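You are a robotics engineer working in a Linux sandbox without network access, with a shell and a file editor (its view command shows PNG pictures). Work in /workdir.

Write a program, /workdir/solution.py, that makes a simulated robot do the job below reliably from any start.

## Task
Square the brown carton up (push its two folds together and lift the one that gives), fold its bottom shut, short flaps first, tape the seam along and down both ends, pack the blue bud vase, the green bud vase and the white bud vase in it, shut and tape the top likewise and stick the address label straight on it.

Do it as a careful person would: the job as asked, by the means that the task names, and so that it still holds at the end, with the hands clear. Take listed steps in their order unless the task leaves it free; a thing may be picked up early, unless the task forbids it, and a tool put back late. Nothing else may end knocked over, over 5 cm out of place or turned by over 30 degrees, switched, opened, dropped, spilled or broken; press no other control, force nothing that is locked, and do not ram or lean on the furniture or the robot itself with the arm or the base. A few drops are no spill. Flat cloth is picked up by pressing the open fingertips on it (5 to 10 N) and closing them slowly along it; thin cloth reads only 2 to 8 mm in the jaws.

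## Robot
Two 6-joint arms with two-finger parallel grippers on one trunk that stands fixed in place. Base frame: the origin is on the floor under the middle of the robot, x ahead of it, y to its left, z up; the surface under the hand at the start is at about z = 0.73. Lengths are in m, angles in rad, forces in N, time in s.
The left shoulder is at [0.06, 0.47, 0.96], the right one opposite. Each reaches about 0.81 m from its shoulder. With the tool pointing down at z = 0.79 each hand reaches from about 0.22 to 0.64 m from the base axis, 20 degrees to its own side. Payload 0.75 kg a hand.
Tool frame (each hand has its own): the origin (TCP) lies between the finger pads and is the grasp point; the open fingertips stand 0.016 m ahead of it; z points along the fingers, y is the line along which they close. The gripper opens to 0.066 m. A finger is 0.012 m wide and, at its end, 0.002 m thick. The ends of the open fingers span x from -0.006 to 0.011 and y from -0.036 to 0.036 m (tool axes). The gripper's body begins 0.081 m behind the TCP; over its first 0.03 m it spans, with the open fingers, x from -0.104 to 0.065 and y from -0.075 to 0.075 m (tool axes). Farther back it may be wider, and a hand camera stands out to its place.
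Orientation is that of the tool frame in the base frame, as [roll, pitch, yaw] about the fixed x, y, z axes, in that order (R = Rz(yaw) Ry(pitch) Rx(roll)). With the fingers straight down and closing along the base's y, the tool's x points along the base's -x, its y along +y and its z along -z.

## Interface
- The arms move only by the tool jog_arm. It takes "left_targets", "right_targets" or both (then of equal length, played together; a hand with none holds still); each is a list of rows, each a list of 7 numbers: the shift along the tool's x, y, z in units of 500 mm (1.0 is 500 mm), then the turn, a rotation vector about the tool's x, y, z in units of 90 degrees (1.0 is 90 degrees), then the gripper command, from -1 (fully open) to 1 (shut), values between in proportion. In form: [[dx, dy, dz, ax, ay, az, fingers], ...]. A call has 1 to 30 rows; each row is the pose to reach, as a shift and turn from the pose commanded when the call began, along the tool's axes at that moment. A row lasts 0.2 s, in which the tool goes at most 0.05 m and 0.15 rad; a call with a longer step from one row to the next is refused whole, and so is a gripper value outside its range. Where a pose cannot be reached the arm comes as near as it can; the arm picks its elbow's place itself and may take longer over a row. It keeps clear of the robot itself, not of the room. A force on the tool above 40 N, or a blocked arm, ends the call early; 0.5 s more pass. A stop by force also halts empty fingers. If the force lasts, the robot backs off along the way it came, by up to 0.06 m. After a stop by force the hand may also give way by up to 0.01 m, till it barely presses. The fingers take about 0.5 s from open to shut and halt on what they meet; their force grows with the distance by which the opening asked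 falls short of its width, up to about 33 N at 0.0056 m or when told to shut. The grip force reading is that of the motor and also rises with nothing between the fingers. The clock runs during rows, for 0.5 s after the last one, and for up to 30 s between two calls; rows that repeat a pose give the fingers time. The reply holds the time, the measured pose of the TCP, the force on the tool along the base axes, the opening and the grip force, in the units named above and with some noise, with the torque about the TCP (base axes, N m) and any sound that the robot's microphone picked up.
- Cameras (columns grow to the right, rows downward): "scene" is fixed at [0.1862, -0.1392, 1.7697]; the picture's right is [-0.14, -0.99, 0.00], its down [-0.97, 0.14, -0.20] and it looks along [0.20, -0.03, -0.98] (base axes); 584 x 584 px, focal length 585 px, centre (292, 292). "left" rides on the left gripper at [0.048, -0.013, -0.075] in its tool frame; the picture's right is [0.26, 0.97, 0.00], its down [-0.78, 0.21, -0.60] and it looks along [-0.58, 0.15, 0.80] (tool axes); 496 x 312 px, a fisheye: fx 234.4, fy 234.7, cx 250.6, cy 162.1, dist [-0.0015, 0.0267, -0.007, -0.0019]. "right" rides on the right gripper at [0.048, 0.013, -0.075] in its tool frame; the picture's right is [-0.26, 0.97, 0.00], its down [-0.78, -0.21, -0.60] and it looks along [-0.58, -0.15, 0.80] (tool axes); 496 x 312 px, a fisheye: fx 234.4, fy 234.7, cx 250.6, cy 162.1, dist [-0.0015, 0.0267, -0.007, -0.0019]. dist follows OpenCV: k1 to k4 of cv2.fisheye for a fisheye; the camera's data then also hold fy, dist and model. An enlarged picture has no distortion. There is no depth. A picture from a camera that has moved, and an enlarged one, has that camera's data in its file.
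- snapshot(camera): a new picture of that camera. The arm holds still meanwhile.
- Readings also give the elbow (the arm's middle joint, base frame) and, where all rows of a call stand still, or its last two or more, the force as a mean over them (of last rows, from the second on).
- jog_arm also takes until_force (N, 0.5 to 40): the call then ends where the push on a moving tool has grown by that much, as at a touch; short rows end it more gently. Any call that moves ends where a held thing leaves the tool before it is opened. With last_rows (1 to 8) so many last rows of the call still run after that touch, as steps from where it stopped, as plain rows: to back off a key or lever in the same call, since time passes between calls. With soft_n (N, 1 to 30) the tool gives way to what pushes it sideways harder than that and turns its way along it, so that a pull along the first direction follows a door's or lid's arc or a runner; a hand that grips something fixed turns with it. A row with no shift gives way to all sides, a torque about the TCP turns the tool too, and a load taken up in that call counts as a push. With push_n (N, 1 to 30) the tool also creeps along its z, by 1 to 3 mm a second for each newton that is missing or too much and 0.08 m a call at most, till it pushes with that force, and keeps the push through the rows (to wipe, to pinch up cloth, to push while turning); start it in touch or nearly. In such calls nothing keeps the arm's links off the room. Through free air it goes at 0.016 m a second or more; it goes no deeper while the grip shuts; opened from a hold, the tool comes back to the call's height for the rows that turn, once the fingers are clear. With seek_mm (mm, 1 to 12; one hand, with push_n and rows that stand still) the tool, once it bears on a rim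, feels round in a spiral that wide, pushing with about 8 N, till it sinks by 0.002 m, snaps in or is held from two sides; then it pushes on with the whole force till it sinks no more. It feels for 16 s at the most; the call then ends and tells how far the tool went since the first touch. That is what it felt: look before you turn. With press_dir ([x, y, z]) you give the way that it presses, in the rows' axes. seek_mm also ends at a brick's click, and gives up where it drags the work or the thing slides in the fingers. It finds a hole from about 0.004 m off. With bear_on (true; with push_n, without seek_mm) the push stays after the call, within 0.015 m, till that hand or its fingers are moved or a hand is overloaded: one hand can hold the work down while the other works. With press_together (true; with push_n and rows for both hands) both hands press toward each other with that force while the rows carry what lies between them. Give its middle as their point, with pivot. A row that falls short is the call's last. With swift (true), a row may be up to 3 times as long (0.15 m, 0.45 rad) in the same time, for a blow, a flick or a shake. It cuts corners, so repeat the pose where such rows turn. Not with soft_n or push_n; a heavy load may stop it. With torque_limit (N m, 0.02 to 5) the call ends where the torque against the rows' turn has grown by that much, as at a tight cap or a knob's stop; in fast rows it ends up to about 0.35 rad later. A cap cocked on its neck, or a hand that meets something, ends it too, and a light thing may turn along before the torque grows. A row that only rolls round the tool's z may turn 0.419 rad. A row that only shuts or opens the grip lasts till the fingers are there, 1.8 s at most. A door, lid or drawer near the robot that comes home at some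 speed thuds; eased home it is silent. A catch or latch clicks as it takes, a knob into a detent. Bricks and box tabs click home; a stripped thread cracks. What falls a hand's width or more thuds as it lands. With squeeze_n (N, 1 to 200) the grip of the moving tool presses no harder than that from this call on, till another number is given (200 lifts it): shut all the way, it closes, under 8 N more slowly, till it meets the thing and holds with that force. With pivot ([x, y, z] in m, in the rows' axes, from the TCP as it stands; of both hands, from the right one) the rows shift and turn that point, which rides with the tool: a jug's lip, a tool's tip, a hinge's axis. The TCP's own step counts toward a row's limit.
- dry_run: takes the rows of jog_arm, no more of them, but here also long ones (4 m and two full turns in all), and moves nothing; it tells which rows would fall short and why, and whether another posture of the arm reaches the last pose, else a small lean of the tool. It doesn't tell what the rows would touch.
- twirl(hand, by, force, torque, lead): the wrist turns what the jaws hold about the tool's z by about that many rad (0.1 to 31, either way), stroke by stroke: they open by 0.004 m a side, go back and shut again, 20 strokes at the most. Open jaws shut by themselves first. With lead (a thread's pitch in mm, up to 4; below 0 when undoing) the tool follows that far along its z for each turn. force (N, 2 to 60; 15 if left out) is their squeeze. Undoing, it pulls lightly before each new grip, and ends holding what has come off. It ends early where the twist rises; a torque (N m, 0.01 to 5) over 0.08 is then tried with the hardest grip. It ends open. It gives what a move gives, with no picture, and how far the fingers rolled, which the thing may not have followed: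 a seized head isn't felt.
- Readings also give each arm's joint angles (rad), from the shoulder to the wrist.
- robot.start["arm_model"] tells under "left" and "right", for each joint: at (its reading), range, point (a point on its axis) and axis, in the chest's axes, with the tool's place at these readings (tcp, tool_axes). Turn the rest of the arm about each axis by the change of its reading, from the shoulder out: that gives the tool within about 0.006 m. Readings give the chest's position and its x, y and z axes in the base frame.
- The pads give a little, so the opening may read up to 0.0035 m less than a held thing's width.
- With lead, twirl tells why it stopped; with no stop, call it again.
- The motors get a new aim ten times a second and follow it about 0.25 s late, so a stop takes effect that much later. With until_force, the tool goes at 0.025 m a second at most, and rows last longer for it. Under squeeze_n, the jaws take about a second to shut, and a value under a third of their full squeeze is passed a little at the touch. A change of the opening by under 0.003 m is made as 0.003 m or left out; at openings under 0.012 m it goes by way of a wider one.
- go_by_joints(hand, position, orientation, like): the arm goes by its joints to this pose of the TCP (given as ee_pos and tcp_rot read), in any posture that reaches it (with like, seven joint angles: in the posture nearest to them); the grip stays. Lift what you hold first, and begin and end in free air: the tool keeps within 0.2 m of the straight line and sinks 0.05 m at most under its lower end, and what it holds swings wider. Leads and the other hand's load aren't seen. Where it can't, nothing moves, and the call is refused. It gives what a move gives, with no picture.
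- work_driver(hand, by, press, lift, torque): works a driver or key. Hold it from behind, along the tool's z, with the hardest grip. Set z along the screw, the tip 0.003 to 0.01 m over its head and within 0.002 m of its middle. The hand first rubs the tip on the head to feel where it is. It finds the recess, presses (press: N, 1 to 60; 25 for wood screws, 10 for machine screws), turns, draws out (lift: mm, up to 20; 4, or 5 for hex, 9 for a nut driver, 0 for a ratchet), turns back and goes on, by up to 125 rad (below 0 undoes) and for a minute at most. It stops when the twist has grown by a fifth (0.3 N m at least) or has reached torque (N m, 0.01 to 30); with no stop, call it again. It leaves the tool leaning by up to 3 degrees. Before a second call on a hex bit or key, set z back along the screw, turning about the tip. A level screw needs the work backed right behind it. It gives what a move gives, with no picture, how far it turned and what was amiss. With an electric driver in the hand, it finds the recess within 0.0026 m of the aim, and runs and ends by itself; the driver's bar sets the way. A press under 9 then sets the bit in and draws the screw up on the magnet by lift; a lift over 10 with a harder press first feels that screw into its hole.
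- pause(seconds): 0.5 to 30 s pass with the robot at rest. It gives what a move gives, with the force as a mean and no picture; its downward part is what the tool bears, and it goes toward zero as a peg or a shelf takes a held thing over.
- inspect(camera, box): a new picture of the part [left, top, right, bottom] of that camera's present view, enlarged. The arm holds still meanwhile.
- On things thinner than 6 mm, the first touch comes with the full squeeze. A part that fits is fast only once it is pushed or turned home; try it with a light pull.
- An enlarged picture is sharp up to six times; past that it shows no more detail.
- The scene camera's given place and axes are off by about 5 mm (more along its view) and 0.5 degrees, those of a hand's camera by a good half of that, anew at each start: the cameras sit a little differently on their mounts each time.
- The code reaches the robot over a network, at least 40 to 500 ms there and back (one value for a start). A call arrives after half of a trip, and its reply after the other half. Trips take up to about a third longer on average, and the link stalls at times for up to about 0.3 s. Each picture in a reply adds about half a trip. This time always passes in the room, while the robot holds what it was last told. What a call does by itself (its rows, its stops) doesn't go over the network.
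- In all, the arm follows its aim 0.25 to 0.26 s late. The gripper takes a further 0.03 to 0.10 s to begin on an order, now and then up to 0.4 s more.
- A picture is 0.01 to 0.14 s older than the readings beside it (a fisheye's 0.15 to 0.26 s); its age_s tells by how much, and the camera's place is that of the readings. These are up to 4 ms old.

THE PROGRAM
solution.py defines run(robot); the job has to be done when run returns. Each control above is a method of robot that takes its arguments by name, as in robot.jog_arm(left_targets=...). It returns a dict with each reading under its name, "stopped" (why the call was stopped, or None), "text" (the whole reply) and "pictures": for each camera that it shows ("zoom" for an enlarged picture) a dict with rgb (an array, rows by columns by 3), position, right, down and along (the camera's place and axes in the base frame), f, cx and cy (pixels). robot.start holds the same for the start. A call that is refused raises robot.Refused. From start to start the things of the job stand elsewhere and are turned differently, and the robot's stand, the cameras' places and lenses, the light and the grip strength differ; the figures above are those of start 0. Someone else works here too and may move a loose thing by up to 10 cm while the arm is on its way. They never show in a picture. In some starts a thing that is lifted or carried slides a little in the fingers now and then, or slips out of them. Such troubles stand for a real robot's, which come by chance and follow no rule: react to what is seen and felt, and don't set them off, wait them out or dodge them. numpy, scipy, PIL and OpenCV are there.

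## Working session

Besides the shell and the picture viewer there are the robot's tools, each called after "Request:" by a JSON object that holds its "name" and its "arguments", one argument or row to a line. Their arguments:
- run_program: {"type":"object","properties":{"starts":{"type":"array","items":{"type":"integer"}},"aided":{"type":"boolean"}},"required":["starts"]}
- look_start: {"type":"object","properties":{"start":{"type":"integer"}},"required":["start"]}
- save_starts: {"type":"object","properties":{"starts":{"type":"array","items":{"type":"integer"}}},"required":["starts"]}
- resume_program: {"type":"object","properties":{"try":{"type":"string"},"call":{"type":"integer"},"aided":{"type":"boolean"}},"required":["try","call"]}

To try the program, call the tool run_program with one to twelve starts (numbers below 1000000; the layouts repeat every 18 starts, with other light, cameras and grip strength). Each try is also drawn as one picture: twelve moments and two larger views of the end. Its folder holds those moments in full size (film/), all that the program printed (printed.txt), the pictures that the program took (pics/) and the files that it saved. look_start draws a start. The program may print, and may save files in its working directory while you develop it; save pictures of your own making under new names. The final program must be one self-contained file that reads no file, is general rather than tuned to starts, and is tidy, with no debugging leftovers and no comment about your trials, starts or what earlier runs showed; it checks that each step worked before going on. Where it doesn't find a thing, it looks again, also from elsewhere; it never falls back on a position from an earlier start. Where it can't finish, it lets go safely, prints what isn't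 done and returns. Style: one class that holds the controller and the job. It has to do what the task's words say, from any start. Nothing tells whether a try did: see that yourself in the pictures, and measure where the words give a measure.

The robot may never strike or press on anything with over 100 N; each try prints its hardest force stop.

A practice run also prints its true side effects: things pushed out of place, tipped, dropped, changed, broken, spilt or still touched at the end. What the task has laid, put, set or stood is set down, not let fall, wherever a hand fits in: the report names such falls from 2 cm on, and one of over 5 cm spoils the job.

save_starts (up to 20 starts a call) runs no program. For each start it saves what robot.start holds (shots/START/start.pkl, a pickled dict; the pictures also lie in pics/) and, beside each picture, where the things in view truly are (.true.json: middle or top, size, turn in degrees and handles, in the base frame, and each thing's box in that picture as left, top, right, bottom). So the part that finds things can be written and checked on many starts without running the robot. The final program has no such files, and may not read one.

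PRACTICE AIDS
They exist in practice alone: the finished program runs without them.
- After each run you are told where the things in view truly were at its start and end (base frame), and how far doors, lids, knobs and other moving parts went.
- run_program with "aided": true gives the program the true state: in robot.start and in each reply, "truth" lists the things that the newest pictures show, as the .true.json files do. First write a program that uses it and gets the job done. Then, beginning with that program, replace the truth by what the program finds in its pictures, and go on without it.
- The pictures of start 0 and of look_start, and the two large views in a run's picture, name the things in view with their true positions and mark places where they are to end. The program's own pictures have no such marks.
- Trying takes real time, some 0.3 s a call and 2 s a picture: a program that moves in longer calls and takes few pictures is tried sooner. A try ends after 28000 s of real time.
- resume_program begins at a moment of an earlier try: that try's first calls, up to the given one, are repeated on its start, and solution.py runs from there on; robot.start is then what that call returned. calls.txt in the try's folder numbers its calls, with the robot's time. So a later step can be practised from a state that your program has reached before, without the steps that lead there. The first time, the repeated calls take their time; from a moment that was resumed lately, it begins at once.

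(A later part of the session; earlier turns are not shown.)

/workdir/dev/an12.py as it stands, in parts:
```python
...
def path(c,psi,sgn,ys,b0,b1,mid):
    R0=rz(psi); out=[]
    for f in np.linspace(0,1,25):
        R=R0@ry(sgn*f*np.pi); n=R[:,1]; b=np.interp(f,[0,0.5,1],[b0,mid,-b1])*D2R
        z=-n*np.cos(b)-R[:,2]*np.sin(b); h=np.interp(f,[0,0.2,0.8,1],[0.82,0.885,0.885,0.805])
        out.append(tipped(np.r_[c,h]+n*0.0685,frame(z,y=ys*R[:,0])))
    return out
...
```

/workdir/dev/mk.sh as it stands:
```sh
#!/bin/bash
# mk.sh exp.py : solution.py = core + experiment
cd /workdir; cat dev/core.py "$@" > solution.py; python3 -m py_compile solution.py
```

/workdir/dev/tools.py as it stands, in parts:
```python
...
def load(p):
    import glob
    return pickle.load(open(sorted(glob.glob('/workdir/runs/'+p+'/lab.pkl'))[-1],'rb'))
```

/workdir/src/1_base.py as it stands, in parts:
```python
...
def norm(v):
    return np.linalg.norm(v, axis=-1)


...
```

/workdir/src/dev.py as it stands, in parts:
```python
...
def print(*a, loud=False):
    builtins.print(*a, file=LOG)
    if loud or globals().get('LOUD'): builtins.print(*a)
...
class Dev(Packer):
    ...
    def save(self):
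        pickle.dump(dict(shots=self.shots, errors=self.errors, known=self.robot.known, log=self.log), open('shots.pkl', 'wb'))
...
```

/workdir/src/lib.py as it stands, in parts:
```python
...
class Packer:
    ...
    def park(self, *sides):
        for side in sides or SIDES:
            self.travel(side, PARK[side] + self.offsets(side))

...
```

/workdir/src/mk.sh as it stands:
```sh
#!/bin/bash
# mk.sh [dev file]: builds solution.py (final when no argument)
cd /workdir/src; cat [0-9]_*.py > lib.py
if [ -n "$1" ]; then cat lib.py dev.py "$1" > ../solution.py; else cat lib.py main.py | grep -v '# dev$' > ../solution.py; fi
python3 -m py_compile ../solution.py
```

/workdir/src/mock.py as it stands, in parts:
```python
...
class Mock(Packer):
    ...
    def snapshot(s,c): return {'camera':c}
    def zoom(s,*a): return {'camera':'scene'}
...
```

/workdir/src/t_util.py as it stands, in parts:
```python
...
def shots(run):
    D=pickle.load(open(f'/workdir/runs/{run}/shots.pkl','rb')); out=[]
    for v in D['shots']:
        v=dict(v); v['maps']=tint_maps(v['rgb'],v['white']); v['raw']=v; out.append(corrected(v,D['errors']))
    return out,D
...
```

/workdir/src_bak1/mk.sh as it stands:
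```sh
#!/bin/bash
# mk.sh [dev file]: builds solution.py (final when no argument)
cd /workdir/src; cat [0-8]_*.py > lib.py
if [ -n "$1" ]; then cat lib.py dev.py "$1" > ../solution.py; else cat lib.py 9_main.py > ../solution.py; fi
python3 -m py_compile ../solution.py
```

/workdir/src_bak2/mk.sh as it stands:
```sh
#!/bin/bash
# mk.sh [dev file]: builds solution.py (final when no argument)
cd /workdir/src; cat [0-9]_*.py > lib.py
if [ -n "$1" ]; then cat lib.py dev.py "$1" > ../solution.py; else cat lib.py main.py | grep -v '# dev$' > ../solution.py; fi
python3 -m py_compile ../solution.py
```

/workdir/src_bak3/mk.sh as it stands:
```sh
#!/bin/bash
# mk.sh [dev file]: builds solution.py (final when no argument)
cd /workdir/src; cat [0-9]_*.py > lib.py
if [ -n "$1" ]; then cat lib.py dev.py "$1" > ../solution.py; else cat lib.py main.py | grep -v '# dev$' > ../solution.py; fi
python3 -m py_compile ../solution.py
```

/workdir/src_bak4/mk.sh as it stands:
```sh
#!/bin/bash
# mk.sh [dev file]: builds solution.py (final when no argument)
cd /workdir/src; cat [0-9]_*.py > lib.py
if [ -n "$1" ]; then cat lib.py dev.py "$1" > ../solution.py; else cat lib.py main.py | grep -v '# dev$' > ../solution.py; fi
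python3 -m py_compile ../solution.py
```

```bash
cd /workdir; cp -r src/[0-9]_*.py src_bak4/; cat /tmp/mock100.txt; ls runs/101_start4000 runs/101_start4000/film; grep -h -E "slip|tape \[|label|leg" runs/101_start400[0-5]/log.txt | cut -c1-110 | head -120
```

```text
101 | ('squaring the carton', 'the right arm cannot reach the work', 'attempt/square/make_room/reach')
102 | feeder 0.001 square/make_room
105 | feeder -0.004 square/make_room
109 | vase 0.003 square/open_carton
111 | body -0.003 shut_and_tape/take_gun
120 | body 0.010 square/make_room | wrist 0.024 square/make_room
122 | body 0.008 shut_and_tape/put_gun/let_go | wrist 0.049 square/make_room
123 | limit -0.074 square/open_carton | vase -0.008 square/open_carton
126 | body 0.008 square/make_room | wrist 0.080 square/make_room
127 | limit -0.043 square/make_room
129 | vase 0.003 square/open_carton
133 | vase -0.005 square/open_carton
140 | body -0.006 square/make_room | wrist 0.068 square/make_room
143 | ('squaring the carton', 'the right arm cannot reach the work', 'attempt/square/make_room/reach')
145 | ('squaring the carton', 'the right arm cannot reach the work', 'attempt/square/make_room/reach')
147 | body 0.004 square/open_carton | vase 0.004 square/open_carton | wrist 0.051 square/make_room
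148 | ('squaring the carton', 'the right arm cannot reach the work', 'attempt/square/make_room/reach')
150 | body 0.005 square/make_room
156 | wrist 0.067 square/make_room
157 | vase 0.004 square/open_carton
158 | wrist 0.071 square/make_room
n 60 failed 4 time 18 {'arms': [-0.029, -0.019, -0.018], 'limit': [-0.074, 0.06, 0.127], 'wrist': [0.024, 0.076, 0.209], 'elbow': [0.308, 0.327, 0.485], 'body': [-0.006, 0.01, 0.03], 'easel': [0.056, 0.064, 0.077], 'vase': [-0.008, 0.005, 0.021], 'feeder': [-0.004, 0.01, 0.028], 'gun': [0.005, 0.011, 0.031], 'board': [0.004, 0.004, 0.019], 'carton': [0.002, 0.004, 0.006]}
runs/101_start4000:
calls.txt
film
film.png
log.txt
m0.pkl
m1.pkl
m10.pkl
m11.pkl
m12.pkl
m13.pkl
m2.pkl
m3.pkl
m4.pkl
m5.pkl
m6.pkl
m7.pkl
m8.pkl
m9.pkl
pics
printed.txt
shots.pkl
solution.py

runs/101_start4000/film:
00_0s.png
01_44s.png
02_86s.png
03_146s.png
04_215s.png
05_362s.png
06_567s.png
07_702s.png
08_865s.png
09_1069s.png
10_1318s.png
11_1573s.png
   slip [ 0.357 -1.58  -0.676] [-0.047 -2.239 -0.057] 0.8636363636363636
   slip [-0.215  0.04   3.427] [-0.062  1.658  0.246] 0.9111111111111111
   slip [ 0.785 -0.353 -0.468] [-0.032  0.813  0.005] 0.9555555555555556
   slip [-0.393 -0.206  0.603] [-0.028  0.119 -0.002] 0.9361702127659575
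   slip [ 0.318 -0.239  0.421] [-0.012 -0.189  0.003] 0.9555555555555556
   slip [2.847 0.082 0.421] [-0.147 -3.553  0.467] 0.8095238095238095
    leg left ############################ (4mm + 2mm each)
    leg right ##################.......... (4mm + 2mm each)
   tape [np.True_, True, True]
   slip [ 0.375 -1.279  0.315] [-0.045 -1.504  0.009] 0.9090909090909091
   slip [-0.302 -0.342  1.729] [0.01  1.65  0.056] 0.8936170212765957
   slip [ 0.583 -0.245  1.265] [-0.027  0.38   0.055] 0.9361702127659575
   slip [-0.432  0.141  1.167] [-0.05   0.432  0.081] 0.9361702127659575
   slip [ 0.166 -0.431 -0.464] [-0.024 -0.205  0.025] 0.9574468085106383
   slip [ 1.08  -0.064 -0.176] [-0.127 -2.768  0.371] 0.8666666666666667
    leg left ############################ (4mm + 2mm each)
    leg right ############################ (4mm + 2mm each)
   tape [np.True_, True, True]
STEP 13 sticking the label on
   label [-1.812  3.194 -1.204  1.296  0.288] 0.6176470588235294
The carton is packed, taped and labelled.
   slip [ 3.691 -1.971 -0.382] [-0.206 -9.701  0.006] 0.9761904761904762
   slip [ 1.009 -0.318  2.044] [0.001 0.576 0.057] 0.8571428571428571
   slip [0.255 0.594 1.071] [ 0.151  1.455 -0.111] 0.9285714285714286
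   slip [-0.264  0.231 -0.315] [ 0.006 -0.524 -0.014] 0.9523809523809523
   slip [ 0.041 -0.546 -0.54 ] [ 0.019 -0.844 -0.056] 1.0
   slip [ 3.138 -0.405  1.981] [-0.223 -4.734  0.426] 0.7804878048780488
    leg left ############################ (4mm + 2mm each)
    leg right ###################......... (4mm + 2mm each)
   tape [np.True_, True, True]
   slip [ 1.259 -2.016 -0.548] [-0.174 -8.627 -0.036] 0.9761904761904762
   slip [ 1.146 -0.084  1.947] [-0.083 -0.83   0.123] 0.8333333333333334
   slip [0.868 0.375 0.746] [ 0.082  1.221 -0.055] 0.8809523809523809
   slip [-0.29   0.074  0.174] [-0.049  0.079  0.055] 0.9047619047619048
   slip [-0.13  -0.228 -0.418] [ 0.024 -1.03  -0.069] 0.9523809523809523
   slip [ 0.894 -0.328  0.293] [-0.183 -2.237  0.346] 0.8095238095238095
    leg left ############################ (4mm + 2mm each)
    leg right #####################....... (4mm + 2mm each)
   tape [np.True_, True, True]
STEP 13 sticking the label on
   label [-5.005  4.634 -0.649  1.655 -0.299] 0.6764705882352942
The carton is packed, taped and labelled.
   slip [ 2.463 -1.022 -1.047] [-0.095 -4.594 -0.046] 1.0
   slip [ 0.624 -0.021  1.189] [-0.021  0.859  0.036] 0.8837209302325582
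   slip [-0.462 -0.299 -1.085] [ 0.063 -0.061 -0.179] 0.9523809523809523
   slip [0.785 0.588 1.106] [ 0.029 -0.13  -0.04 ] 0.9523809523809523
   slip [-0.337 -0.546 -0.724] [ 0.001 -0.336 -0.058] 0.9761904761904762
   slip [ 3.886 -0.44   2.025] [-0.212 -6.99   0.396] 0.7560975609756098
    leg left ###########################. (4mm + 2mm each)
    leg right #################........... (4mm + 2mm each)
   tape [np.True_, True, True]
   slip [ 3.031 -1.19  -0.487] [-0.089 -1.326  0.034] 0.9767441860465116
   slip [ 0.526 -0.317  0.92 ] [ 0.027  0.846 -0.021] 0.9069767441860465
   slip [-0.832  0.345  0.017] [ 0.069  1.039 -0.167] 0.9772727272727273
   slip [ 0.567 -0.134  0.661] [-0.042  0.125  0.016] 0.9545454545454546
   slip [ 0.553 -0.619 -0.416] [-0.02  -0.047 -0.013] 0.9772727272727273
   slip [4.56  0.736 2.724] [-0.19  -5.678  0.493] 0.7317073170731707
    leg left ############################ (4mm + 2mm each)
    leg right #################.........## (4mm + 2mm each)
   tape [np.True_, True, True]
STEP 13 sticking the label on
   label [-4.61   4.434 -0.686  0.391 -0.215] 0.6029411764705882
The carton is packed, taped and labelled.
   slip [ 4.396 -1.243  0.161] [ -0.233 -10.92    0.123] 0.9545454545454546
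   slip [-0.587  0.051  3.092] [-0.036  2.342  0.124] 0.8695652173913043
   slip [-0.064  0.129 -0.218] [ 0.095  0.861 -0.15 ] 0.8913043478260869
   slip [ 0.525 -0.5    0.265] [-0.076 -0.368  0.044] 0.9130434782608695
   slip [-0.472  0.299  0.172] [ 0.115 -0.884 -0.168] 0.9777777777777777
   slip [ 3.299 -0.477  2.089] [-0.266 -2.854  0.54 ] 0.7777777777777778
    leg left ############################ (4mm + 2mm each)
    leg right ##################.......... (4mm + 2mm each)
   tape [np.True_, True, True]
   slip [ 3.841 -1.67  -0.462] [ -0.216 -10.922   0.08 ] 0.9772727272727273
   slip [-1.646 -0.051  2.638] [-0.03   2.34   0.091] 0.8913043478260869
   slip [ 0.513 -0.27  -0.154] [ 0.057  0.906 -0.083] 0.8913043478260869
   slip [-0.112 -0.19   1.111] [ 0.002 -0.094 -0.017] 0.8913043478260869
   slip [0.667 0.353 0.332] [ 0.099 -1.094 -0.151] 0.9782608695652174
   slip [ 3.003 -0.475  2.123] [-0.284 -3.324  0.547] 0.8
    leg left ############################ (4mm + 2mm each)
    leg right ############################ (4mm + 2mm each)
   tape [np.True_, True, True]
STEP 13 sticking the label on
   label [-3.922  1.585 -1.884  0.93  -0.459] 0.6029411764705882
The carton is packed, taped and labelled.
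   slip [ 2.147 -1.41  -1.84 ] [-0.064 -1.405 -0.041] 0.9024390243902439
   slip [-0.643  0.1    1.899] [-0.04   0.834  0.104] 0.9285714285714286
   slip [-0.124  0.261 -1.028] [-0.005 -0.015 -0.069] 0.9761904761904762
   slip [ 0.421 -0.625 -0.319] [-0.073 -0.141  0.031] 0.9523809523809523
   slip [-0.405  0.183  0.79 ] [-0.003  0.007 -0.003] 0.9523809523809523
   slip [ 2.741 -0.754 -0.257] [-0.151 -5.317  0.272] 0.7948717948717948
    leg left ############################ (4mm + 2mm each)
    leg right ########################.... (4mm + 2mm each)
   tape [np.True_, True, True]
   slip [ 3.861 -1.366 -0.565] [-0.137 -4.072  0.045] 0.975
   slip [-0.109 -0.096  1.95 ] [-0.061  0.752  0.079] 0.9512195121951219
   slip [-0.007 -0.068 -0.994] [ 0.038  0.305 -0.15 ] 1.0
   slip [0.637 0.083 0.709] [-0.035  0.147  0.04 ] 0.975609756097561
   slip [ 0.209 -0.483 -0.387] [-0.014 -0.426 -0.044] 1.0
   slip [ 1.828 -0.193  1.719] [-0.165 -4.527  0.373] 0.875
    leg left ############################ (4mm + 2mm each)
    leg right ############################ (4mm + 2mm each)
   tape [np.True_, True, True]
STEP 13 sticking the label on
   label [-3.959  2.205 -0.827  2.113 -0.129] 0.5735294117647058
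The carton is packed, taped and labelled.
   slip [ 2.393 -1.608 -1.596] [-0.106 -3.608  0.039] 0.9090909090909091
   slip [ 0.292 -0.087  3.273] [0.005 1.514 0.135] 0.8409090909090909
   slip [-0.458  0.595  1.579] [ 0.041  0.826 -0.053] 1.0
   slip [-0.855 -0.53  -1.628] [-0.062 -0.205  0.035] 0.9545454545454546
   slip [ 0.976 -0.594  0.213] [-0.018 -0.431  0.028] 0.9545454545454546
   slip [1.575 0.193 0.986] [-0.143 -2.702  0.441] 0.8372093023255814
    leg left ############################ (4mm + 2mm each)
    leg right #################........... (4mm + 2mm each)
   tape [np.True_, True, True]
   slip [ 0.889 -1.271 -0.664] [-0.058 -1.717  0.025] 0.8863636363636364
   slip [-0.02  -0.399  0.194] [-0.004  0.593  0.078] 0.8
   slip [-0.22   0.04   1.808] [ 0.021  0.675 -0.043] 0.9777777777777777
   slip [ 1.033 -0.323  0.145] [-0.054 -0.054  0.081] 0.9111111111111111
   slip [-0.82   0.033  0.517] [0.004 0.228 0.059] 0.9777777777777777
   slip [ 1.462 -0.319 -0.895] [-0.11  -2.76   0.378] 0.8409090909090909
```

View /workdir/runs/101_start4000/film.png

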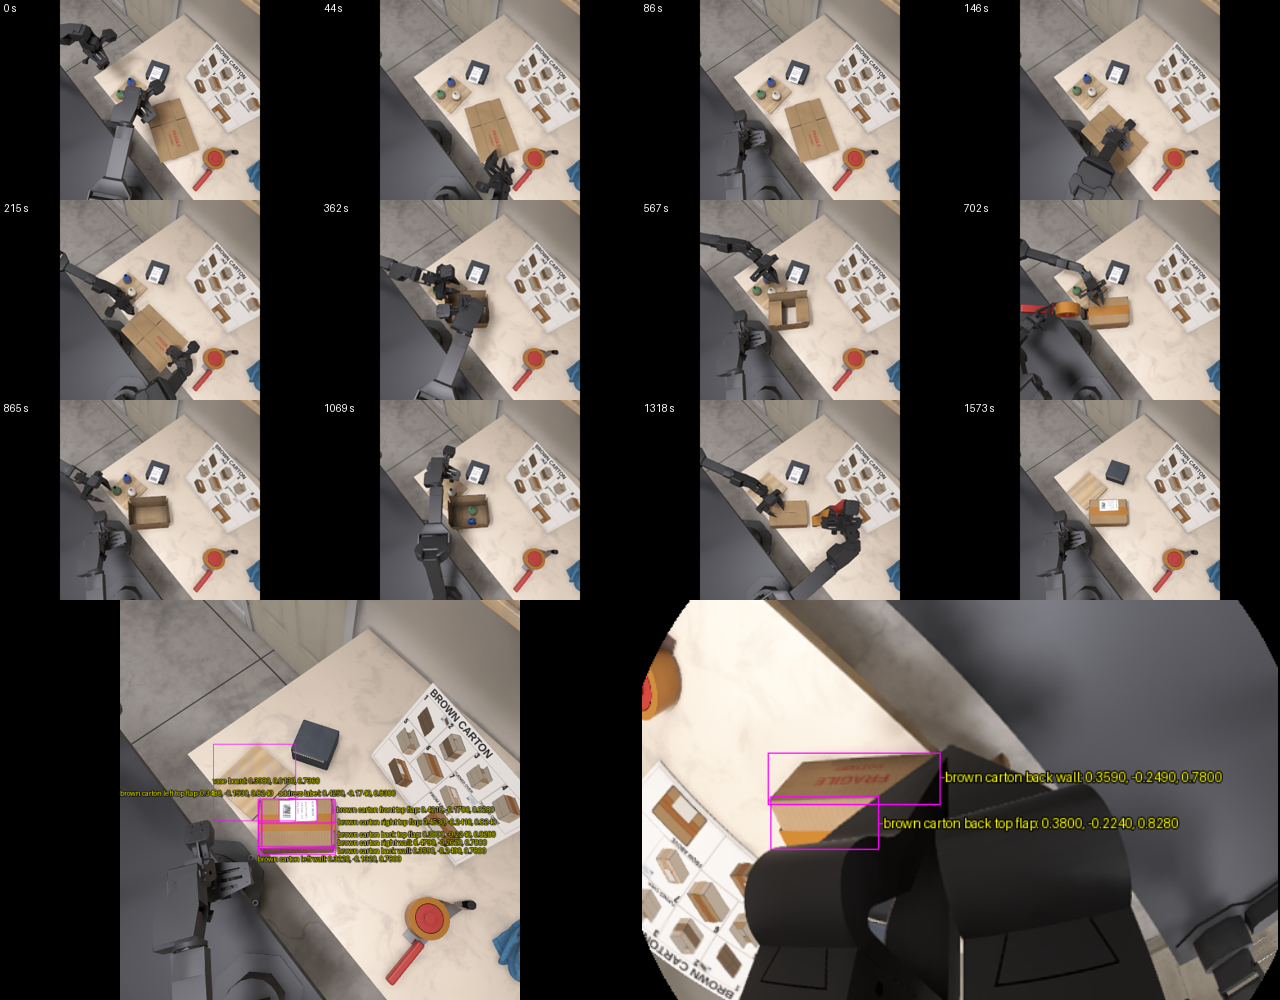

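```bash
cd /workdir; ls; ls view | head -50; cat src/t_util.py src/t31.py
```

```text
__pycache__
dev
pics
runs
shots
solution.py
src
src_bak1
src_bak2
src_bak3
src_bak4
start0
view
a.png
b.png
m0.png
m1.png
m2.png
import sys,pickle,time,glob,json
sys.path.insert(0,'/workdir/dev')
from lay import things
sys.path.insert(0,'/workdir/src')
from lib import *
np.set_printoptions(precision=3,suppress=True,linewidth=200)
def prep(p,white=None):
    p=dict(p); 
    for k in('position','right','down','along'): p[k]=np.array(p[k])
    p['maps']=tint_maps(p['rgb'],table_colour(p) if white is None else white); return p
def draw(view,solids_list,crop=None):
    im=np.ascontiguousarray(view['rgb'][:,:,::-1])
    for solids in solids_list:
        for u in outline(view,solids,0.008)[1]: cv2.circle(im,(int(u[0]),int(u[1])),1,(255,0,255),-1)
    return im
def tile(ims,cols,w,out='/workdir/view/a.png'):
    ims=[cv2.resize(i,(w,int(w*i.shape[0]/i.shape[1])),interpolation=cv2.INTER_AREA) for i in ims]; rows=[]
    for k in range(0,len(ims),cols):
        r=ims[k:k+cols]; h=max(i.shape[0] for i in r); row=np.zeros((h,w*cols,3),np.uint8)
        for j,i in enumerate(r): row[:i.shape[0],j*w:(j+1)*w]=i
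        rows.append(row)
    cv2.imwrite(out,np.vstack(rows))
STARTS=list(range(18))+list(range(1001,1021))
def shots(run):
    D=pickle.load(open(f'/workdir/runs/{run}/shots.pkl','rb')); out=[]
    for v in D['shots']:
        v=dict(v); v['maps']=tint_maps(v['rgb'],v['white']); v['raw']=v; out.append(corrected(v,D['errors']))
    return out,D
def state(path): return pickle.load(open(f'/workdir/runs/{path}.pkl','rb'))
def obst(d,without=()): return [b for n,bs in d['blocks'].items() if n not in without for b in bs]
def light(run):
    D=pickle.load(open(f'/workdir/runs/{run}/shots.pkl','rb'))
    return [corrected(v,D['errors']) for v in D['shots']],D
def mapped(v): return dict(v,maps=tint_maps(v['rgb'],v['white']))
from t_util import *
import sys
V,D=shots(sys.argv[1]); a,b=int(sys.argv[2]),int(sys.argv[3])
W=[v for v in V if a<=v['call']<=b]; print([(v['call'],v['camera'][0]) for v in W])
tile([draw(v,[]) for v in W],int(sys.argv[4]) if len(sys.argv)>4 else 4,int(sys.argv[5]) if len(sys.argv)>5 else 400)
```

```bash
cd /workdir/src; cat > x/leaf.py <<'EOF'

def experiment(J):
    import PIL.Image
    for k, y in enumerate((-0.33, -0.21, -0.45)):
        v = J.zoom(np.array([0.72, y - 0.06, 0.86]), 0.13 if k else 0.26)
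        PIL.Image.fromarray(v['rgb']).save('leaf%d.png' % k)
EOF
./mk.sh x/leaf.py
```

```text
(no output)
```

Request:
{"name": "run_program", "arguments": {
  "starts": [4003],
  "aided": true
}}

```text
start 4003: the program ran to its end; ended at 0 s after 0 calls; force stops 0; side effects: none; picture: runs/102_start4003/film.png
truly, at the start (base frame, m): bud vase middle [0.431, -0.011, 0.777], turned -81.0 degrees; brown carton inside top [0.354, -0.233, 0.798], turned -107.0 degrees; bud vase middle [0.408, 0.083, 0.777], turned -81.0 degrees; bud vase middle [0.339, 0.018, 0.777], turned -81.0 degrees; address label middle [0.542, -0.048, 0.805], turned -86.0 degrees; brown carton back top flap middle [0.433, -0.394, 0.74], turned to 0.0 degrees (shut 90.0, open 0.0); brown carton back wall middle [0.355, -0.37, 0.74], turned to 178.0 degrees (shut 90.0, open 0.0); brown carton front top flap middle [0.472, -0.27, 0.732], turned to 0.0 degrees (shut 90.0, open 0.0); brown carton left top flap middle [0.479, -0.236, 0.738], turned to 0.0 degrees (shut 90.0, open 0.0); brown carton back bottom flap middle [0.278, -0.345, 0.74], turned to 0.0 degrees (shut 90.0, open 0.0); brown carton left wall middle [0.405, -0.212, 0.738], turned to 2.0 degrees (shut 90.0, open 0.0); vase board middle [0.381, 0.03, 0.736], turned 99.0 degrees; brown carton front bottom flap middle [0.317, -0.221, 0.732], turned to 0.0 degrees (shut 90.0, open 0.0); brown carton left bottom flap middle [0.331, -0.189, 0.738], turned to 0.0 degrees (shut 90.0, open 0.0); leaflet middle [0.723, -0.447, 0.863], turned -91.0 degrees; red tape gun middle [0.433, -0.633, 0.759], turned 11.0 degrees
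truly, at the end (base frame, m): bud vase middle [0.431, -0.011, 0.777], turned -81.0 degrees; brown carton inside top [0.354, -0.233, 0.798], turned -107.0 degrees; bud vase middle [0.408, 0.083, 0.777], turned -81.0 degrees; bud vase middle [0.339, 0.018, 0.777], turned -81.0 degrees; address label middle [0.542, -0.048, 0.805], turned -86.0 degrees; brown carton back top flap middle [0.433, -0.394, 0.74], turned to 0.0 degrees (shut 90.0, open 0.0); brown carton back wall middle [0.355, -0.37, 0.74], turned to 178.0 degrees (shut 90.0, open 0.0); brown carton front top flap middle [0.472, -0.27, 0.732], turned to 0.0 degrees (shut 90.0, open 0.0); brown carton left top flap middle [0.479, -0.236, 0.738], turned to 0.0 degrees (shut 90.0, open 0.0); brown carton back bottom flap middle [0.278, -0.345, 0.74], turned to 0.0 degrees (shut 90.0, open 0.0); brown carton left wall middle [0.405, -0.212, 0.738], turned to 2.0 degrees (shut 90.0, open 0.0); vase board middle [0.381, 0.03, 0.736], turned 99.0 degrees; brown carton front bottom flap middle [0.317, -0.221, 0.732], turned to 0.0 degrees (shut 90.0, open 0.0); brown carton left bottom flap middle [0.331, -0.189, 0.738], turned to 0.0 degrees (shut 90.0, open 0.0); leaflet middle [0.723, -0.447, 0.863], turned -91.0 degrees; red tape gun middle [0.433, -0.633, 0.759], turned 11.0 degrees
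truly, parts that move: brown carton back top flap turns from 90 (shut) to 0 (open) degrees: 0 at the start, 0 to 0 on the way, 0 at the end; brown carton back wall turns from 90 (shut) to 0 (open) degrees: 178 at the start, 178 to 178 on the way, 178 at the end; brown carton front top flap turns from 90 (shut) to 0 (open) degrees: 0 at the start, 0 to 0 on the way, 0 at the end; brown carton left top flap turns from 90 (shut) to 0 (open) degrees: 0 at the start, 0 to 0 on the way, 0 at the end; brown carton back bottom flap turns from 90 (shut) to 0 (open) degrees: 0 at the start, 0 to 0 on the way, 0 at the end; brown carton left wall turns from 90 (shut) to 0 (open) degrees: 2 at the start, 2 to 2 on the way, 2 at the end; brown carton front bottom flap turns from 90 (shut) to 0 (open) degrees: 0 at the start, 0 to 0 on the way, 0 at the end; brown carton left bottom flap turns from 90 (shut) to 0 (open) degrees: 0 at the start, 0 to 0 on the way, 0 at the end
Traceback (most recent call last):
  File "solution.py", line 2242, in run
    try: experiment(job)
         ~~~~~~~~~~^^^^^
  File "solution.py", line 2250, in experiment
    v = J.zoom(np.array([0.72, y - 0.06, 0.86]), 0.13 if k else 0.26)
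  File "solution.py", line 1283, in zoom
    size = np.array(self.scene['rgb'].shape[1::-1])
                    ~~~~~~~~~~^^^^^^^
TypeError: 'NoneType' object is not subscriptable

end 0 calls 0 real 0 step None
```

```bash
cd /workdir/src; cat > x/leaf.py <<'EOF'

def experiment(J):
    import PIL.Image
    J.park()
    J.scene = J.snapshot('scene')
    for k, y in enumerate((-0.447, -0.35, -0.55)):
        v = J.zoom(np.array([0.72, y, 0.86]), 0.14 if k else 0.25)
        PIL.Image.fromarray(v['rgb']).save('leaf%d.png' % k)
EOF
./mk.sh x/leaf.py
```

```text
(no output)
```

Request:
{"name": "run_program", "arguments": {
  "starts": [4003],
  "aided": true
}}

```text
start 4003: the program ran to its end; ended at 8 s after 6 calls; force stops 0; side effects: none; picture: runs/103_start4003/film.png
truly, at the start (base frame, m): bud vase middle [0.431, -0.011, 0.777], turned -81.0 degrees; brown carton inside top [0.354, -0.233, 0.798], turned -107.0 degrees; bud vase middle [0.408, 0.083, 0.777], turned -81.0 degrees; bud vase middle [0.339, 0.018, 0.777], turned -81.0 degrees; address label middle [0.542, -0.048, 0.805], turned -86.0 degrees; brown carton back top flap middle [0.433, -0.394, 0.74], turned to 0.0 degrees (shut 90.0, open 0.0); brown carton back wall middle [0.355, -0.37, 0.74], turned to 178.0 degrees (shut 90.0, open 0.0); brown carton front top flap middle [0.472, -0.27, 0.732], turned to 0.0 degrees (shut 90.0, open 0.0); brown carton left top flap middle [0.479, -0.236, 0.738], turned to 0.0 degrees (shut 90.0, open 0.0); brown carton back bottom flap middle [0.278, -0.345, 0.74], turned to 0.0 degrees (shut 90.0, open 0.0); brown carton left wall middle [0.405, -0.212, 0.738], turned to 2.0 degrees (shut 90.0, open 0.0); vase board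 middle [0.381, 0.03, 0.736], turned 99.0 degrees; brown carton front bottom flap middle [0.317, -0.221, 0.732], turned to 0.0 degrees (shut 90.0, open 0.0); brown carton left bottom flap middle [0.331, -0.189, 0.738], turned to 0.0 degrees (shut 90.0, open 0.0); leaflet middle [0.723, -0.447, 0.863], turned -91.0 degrees; red tape gun middle [0.433, -0.633, 0.759], turned 11.0 degrees
truly, at the end (base frame, m): bud vase middle [0.431, -0.011, 0.777], turned -81.0 degrees; brown carton inside top [0.354, -0.233, 0.798], turned -107.0 degrees; bud vase middle [0.408, 0.083, 0.777], turned -81.0 degrees; bud vase middle [0.339, 0.018, 0.777], turned -81.0 degrees; address label middle [0.542, -0.048, 0.805], turned -86.0 degrees; brown carton back bottom flap middle [0.278, -0.345, 0.74], turned to 0.0 degrees (shut 90.0, open 0.0); brown carton front bottom flap middle [0.317, -0.221, 0.732], turned to 0.0 degrees (shut 90.0, open 0.0); brown carton left bottom flap middle [0.331, -0.189, 0.738], turned to 0.0 degrees (shut 90.0, open 0.0); brown carton back wall middle [0.355, -0.37, 0.74], turned to 178.0 degrees (shut 90.0, open 0.0); brown carton left wall middle [0.405, -0.212, 0.738], turned to 2.0 degrees (shut 90.0, open 0.0); brown carton back top flap middle [0.433, -0.394, 0.74], turned to 0.0 degrees (shut 90.0, open 0.0); brown carton front top flap middle [0.472, -0.27, 0.732], turned to 0.0 degrees (shut 90.0, open 0.0); brown carton left top flap middle [0.479, -0.236, 0.738], turned to 0.0 degrees (shut 90.0, open 0.0); vase board middle [0.381, 0.03, 0.736], turned 99.0 degrees
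truly, parts that move: brown carton back top flap turns from 90 (shut) to 0 (open) degrees: 0 at the start, 0 to 0 on the way, 0 at the end; brown carton back wall turns from 90 (shut) to 0 (open) degrees: 178 at the start, 178 to 178 on the way, 178 at the end; brown carton front top flap turns from 90 (shut) to 0 (open) degrees: 0 at the start, 0 to 0 on the way, 0 at the end; brown carton left top flap turns from 90 (shut) to 0 (open) degrees: 0 at the start, 0 to 0 on the way, 0 at the end; brown carton back bottom flap turns from 90 (shut) to 0 (open) degrees: 0 at the start, 0 to 0 on the way, 0 at the end; brown carton left wall turns from 90 (shut) to 0 (open) degrees: 2 at the start, 2 to 2 on the way, 2 at the end; brown carton front bottom flap turns from 90 (shut) to 0 (open) degrees: 0 at the start, 0 to 0 on the way, 0 at the end; brown carton left bottom flap turns from 90 (shut) to 0 (open) degrees: 0 at the start, 0 to 0 on the way, 0 at the end
end 4.7 calls 6 real 4 step None
```

```bash
cd /workdir; python3 -c "
import cv2,numpy as np,glob
d=sorted(glob.glob('runs/*_start4003'))[-1]
ims=[cv2.imread(d+'/leaf%d.png'%k) for k in (1,2)]; print([i.shape for i in ims])
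cv2.imwrite('view/a.png',np.hstack([cv2.resize(i,(760,760),interpolation=cv2.INTER_CUBIC) for i in ims]))"
```

```text
[(584, 584, 3), (584, 584, 3)]
```

View /workdir/view/a.png

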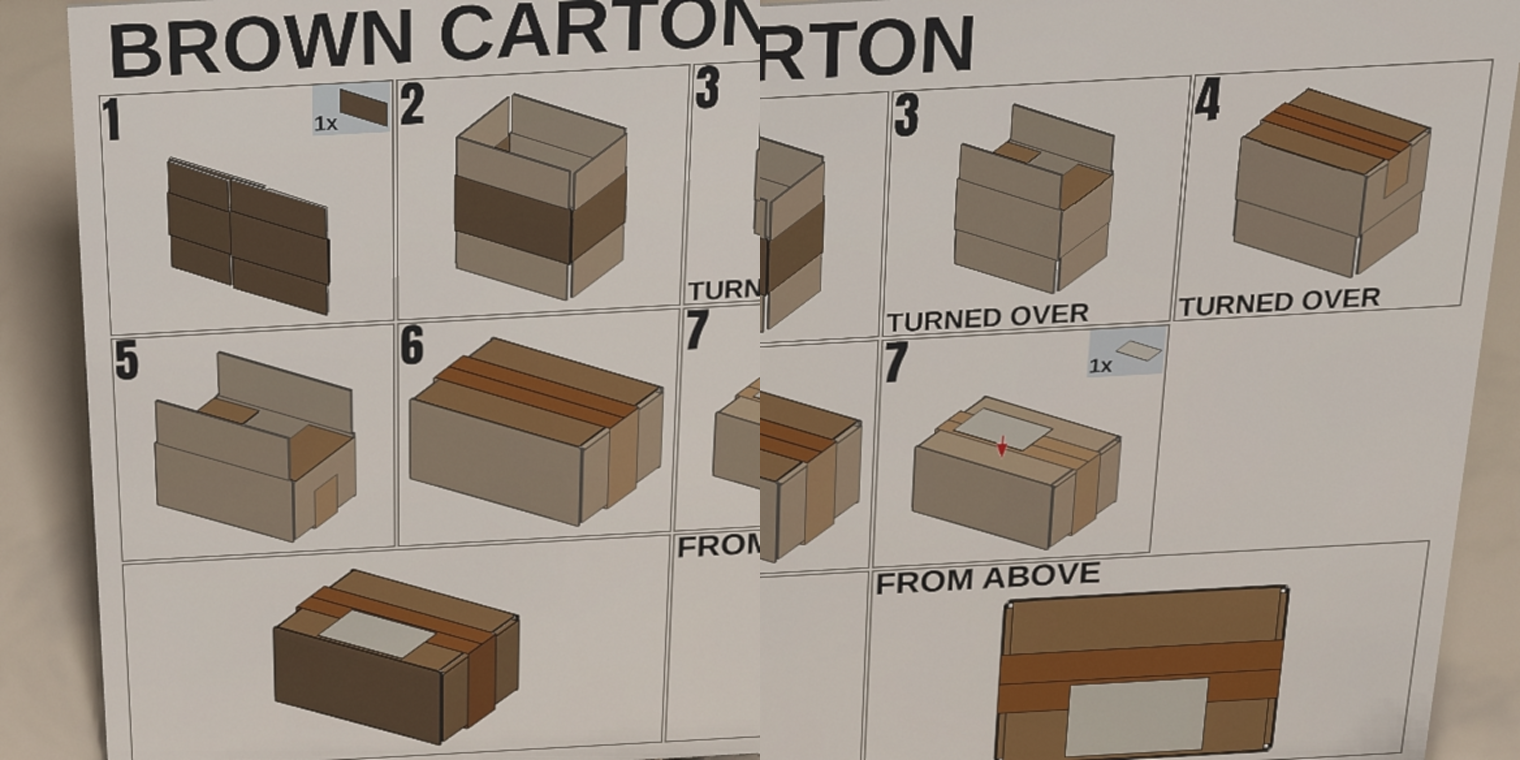

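```bash
cd /workdir/src; cat > t40.py <<'EOF'
import pickle,glob,os,numpy as np,re
np.set_printoptions(precision=3,suppress=True,linewidth=200)
for d in sorted(glob.glob('/workdir/runs/09[3-9]_*')+glob.glob('/workdir/runs/100_*')):
    if not os.path.exists(d+'/shots.pkl'): continue
    D=pickle.load(open(d+'/shots.pkl','rb')); last={}; ev=[]
    for v in D['shots']:
        for t in v['truth']:
            n=t['name']
            if n=='bud vase': 
                continue
            if n not in('red tape gun','vase board','label feeder','address label','brown carton back wall'): continue
            c=np.array(t['centre'])
            if n in last and np.linalg.norm(c-last[n][0])>0.015 and (v['call']<75 or n in('label feeder','vase board') or n=='red tape gun' and abs(c[2]-.759)<.004 and abs(last[n][0][2]-.759)<.004): ev.append((n,last[n][1],v['call'],(c-last[n][0]).round(3).tolist()))
            last[n]=(c,v['call'])
        vs=[np.array(t['centre']) for t in v['truth'] if t['name']=='bud vase']; b=[t for t in v['truth'] if t['name']=='vase board']
        if b and v['call']<500:
            for c in vs:
                r=np.linalg.norm((c-b[0]['centre'])[:2])
                if not .04<r<.068 and v['tag'][:4]!='pack' and v['tag']!='after': ev.append(('vase',v['call'],round(r,3)))
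    print(os.path.basename(d),len(D['shots']),ev[:5]); del D
EOF
python3 t40.py; grep -h -E "gun near|vase (blue|green|white)" ../runs/101_start*/log.txt | tr -s ' ' | cut -c1-44 | paste - - - - | head -40
```

```text
093_start3006 157 []
093_start3007 174 [('vase board', 69, 77, [-0.002, 0.042, 0.0])]
093_start3008 108 [('vase board', 68, 76, [0.002, 0.048, 0.0]), ('vase board', 246, 263, [0.002, 0.051, 0.0])]
093_start3009 147 [('vase board', 63, 75, [0.013, 0.037, 0.0]), ('vase board', 201, 208, [0.015, 0.038, 0.0])]
093_start3010 159 [('vase board', 66, 74, [-0.006, 0.041, 0.0])]
093_start3011 87 []
095_start3009 0 []
096_start3012 89 []
096_start3013 93 []
096_start3014 108 []
096_start3015 89 []
096_start3016 95 [('vase board', 72, 80, [0.005, 0.036, 0.0])]
096_start3017 120 [('vase board', 72, 80, [0.003, 0.036, 0.0])]
097_start3013 15 []
098_start3013 42 []
099_start3013 31 []
100_start3018 58 [('vase board', 71, 79, [0.006, 0.038, 0.0])]
100_start3019 103 [('vase board', 70, 78, [-0.01, 0.033, 0.0])]
100_start3020 192 [('vase board', 69, 77, [0.006, 0.038, 0.0])]
100_start3021 177 [('vase board', 72, 80, [-0.004, 0.033, 0.0])]
100_start3022 147 []
100_start3023 153 []
 gun near [ 0.082 -1.839 -1.179] 1.0 61	 vase blue [1.4 3.2 0. ]	 vase blue [-0.2 -0.2 0. ]	 vase green [1.2 1.6 0. ]
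 vase green [0. 1.6 0. ]	 vase white [0.4 1.6 0. ]	 vase white [-0.4 0.4 0. ]	 gun near [ 1.616 -0.142 0.142] 1.0 60
 gun near [ 1.547 -0.07 -0.062] 1.0 60	 vase blue [-1. 1. 0.]	 vase blue [ 0. -0.6 0. ]	 vase blue [-0.2 2.4 0. ]
 vase blue [1. 0. 0.]	 vase green [-0.2 0.6 0. ]	 vase green [-1. -0.6 0. ]	 vase green [ 5.8 -0.4 0. ]
 vase green [-0.4 1.8 0. ]	 vase white [-1. 0.8 0. ]	 vase white [0. 0. 0.]	 vase white [0.8 2.6 0. ]
 vase white [-0.4 0.8 0. ]	 gun near [ 0.491 0.08 -0.169] 0.98333333333	 gun near [ 1.132 -0.431 0.226] 1.0 59	 vase blue [-4.8 0.4 0. ]
 vase blue [-0.4 -1. 0. ]	 vase green [-4.8 -0.8 0. ]	 vase green [-0.8 -1.4 0. ]	 vase white [-0.4 2. 0. ]
 vase white [ 0.4 -0.2 0. ]	 vase white [-2.8 1.2 0. ]	 vase white [-0.6 -0.2 0. ]	 gun near [ 1.441 -1.075 -0.348] 1.0 60
 gun near [0.922 0.313 0.121] 1.0 63	 vase blue [1.4 3.2 0. ]	 vase blue [-1.2 -1.2 0. ]	 vase green [3.2 5. 0. ]
 vase green [-1.4 -0.8 0. ]	 vase white [1.6 3.4 0. ]	 vase white [0. 0. 0.]	 gun near [ 1.046 -0.178 0.126] 1.0 62
 gun near [ 0.139 0.704 -0.045] 1.0 59	 vase blue [-0.2 -0.8 0. ]	 vase blue [-0.6 0.8 0. ]	 vase blue [1.6 0.8 0. ]
 vase blue [-0.6 0.2 0. ]	 vase green [-2.6 0.6 0. ]	 vase green [-0.8 -0.8 0. ]	 vase white [-2.2 0.6 0. ]
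 vase white [ 0.4 -0.8 0. ]	 vase white [-6.4 2.2 0. ]	 vase white [ 0. -0.2 0. ]	 gun near [ 0.478 1.068 -0.079] 1.0 60
 gun near [1.801 0.918 0.294] 1.0 59	 vase blue [-0.8 1. 0. ]	 vase blue [ 0.4 -0.4 0. ]	 vase blue [0. 1. 0.]
 vase blue [-0.4 0. 0. ]	 vase green [-0.2 -0.4 0. ]	 vase green [-0.6 0.2 0. ]	 vase green [ 2. -0.2 0. ]
 vase green [ 0.8 -0.2 0. ]	 vase white [-1.2 0.8 0. ]	 vase white [-0.8 0.8 0. ]	 vase white [3.2 1.2 0. ]
 vase white [-1. 0. 0.]	 gun near [ 0.424 0.289 -0.072] 1.0 61		
```

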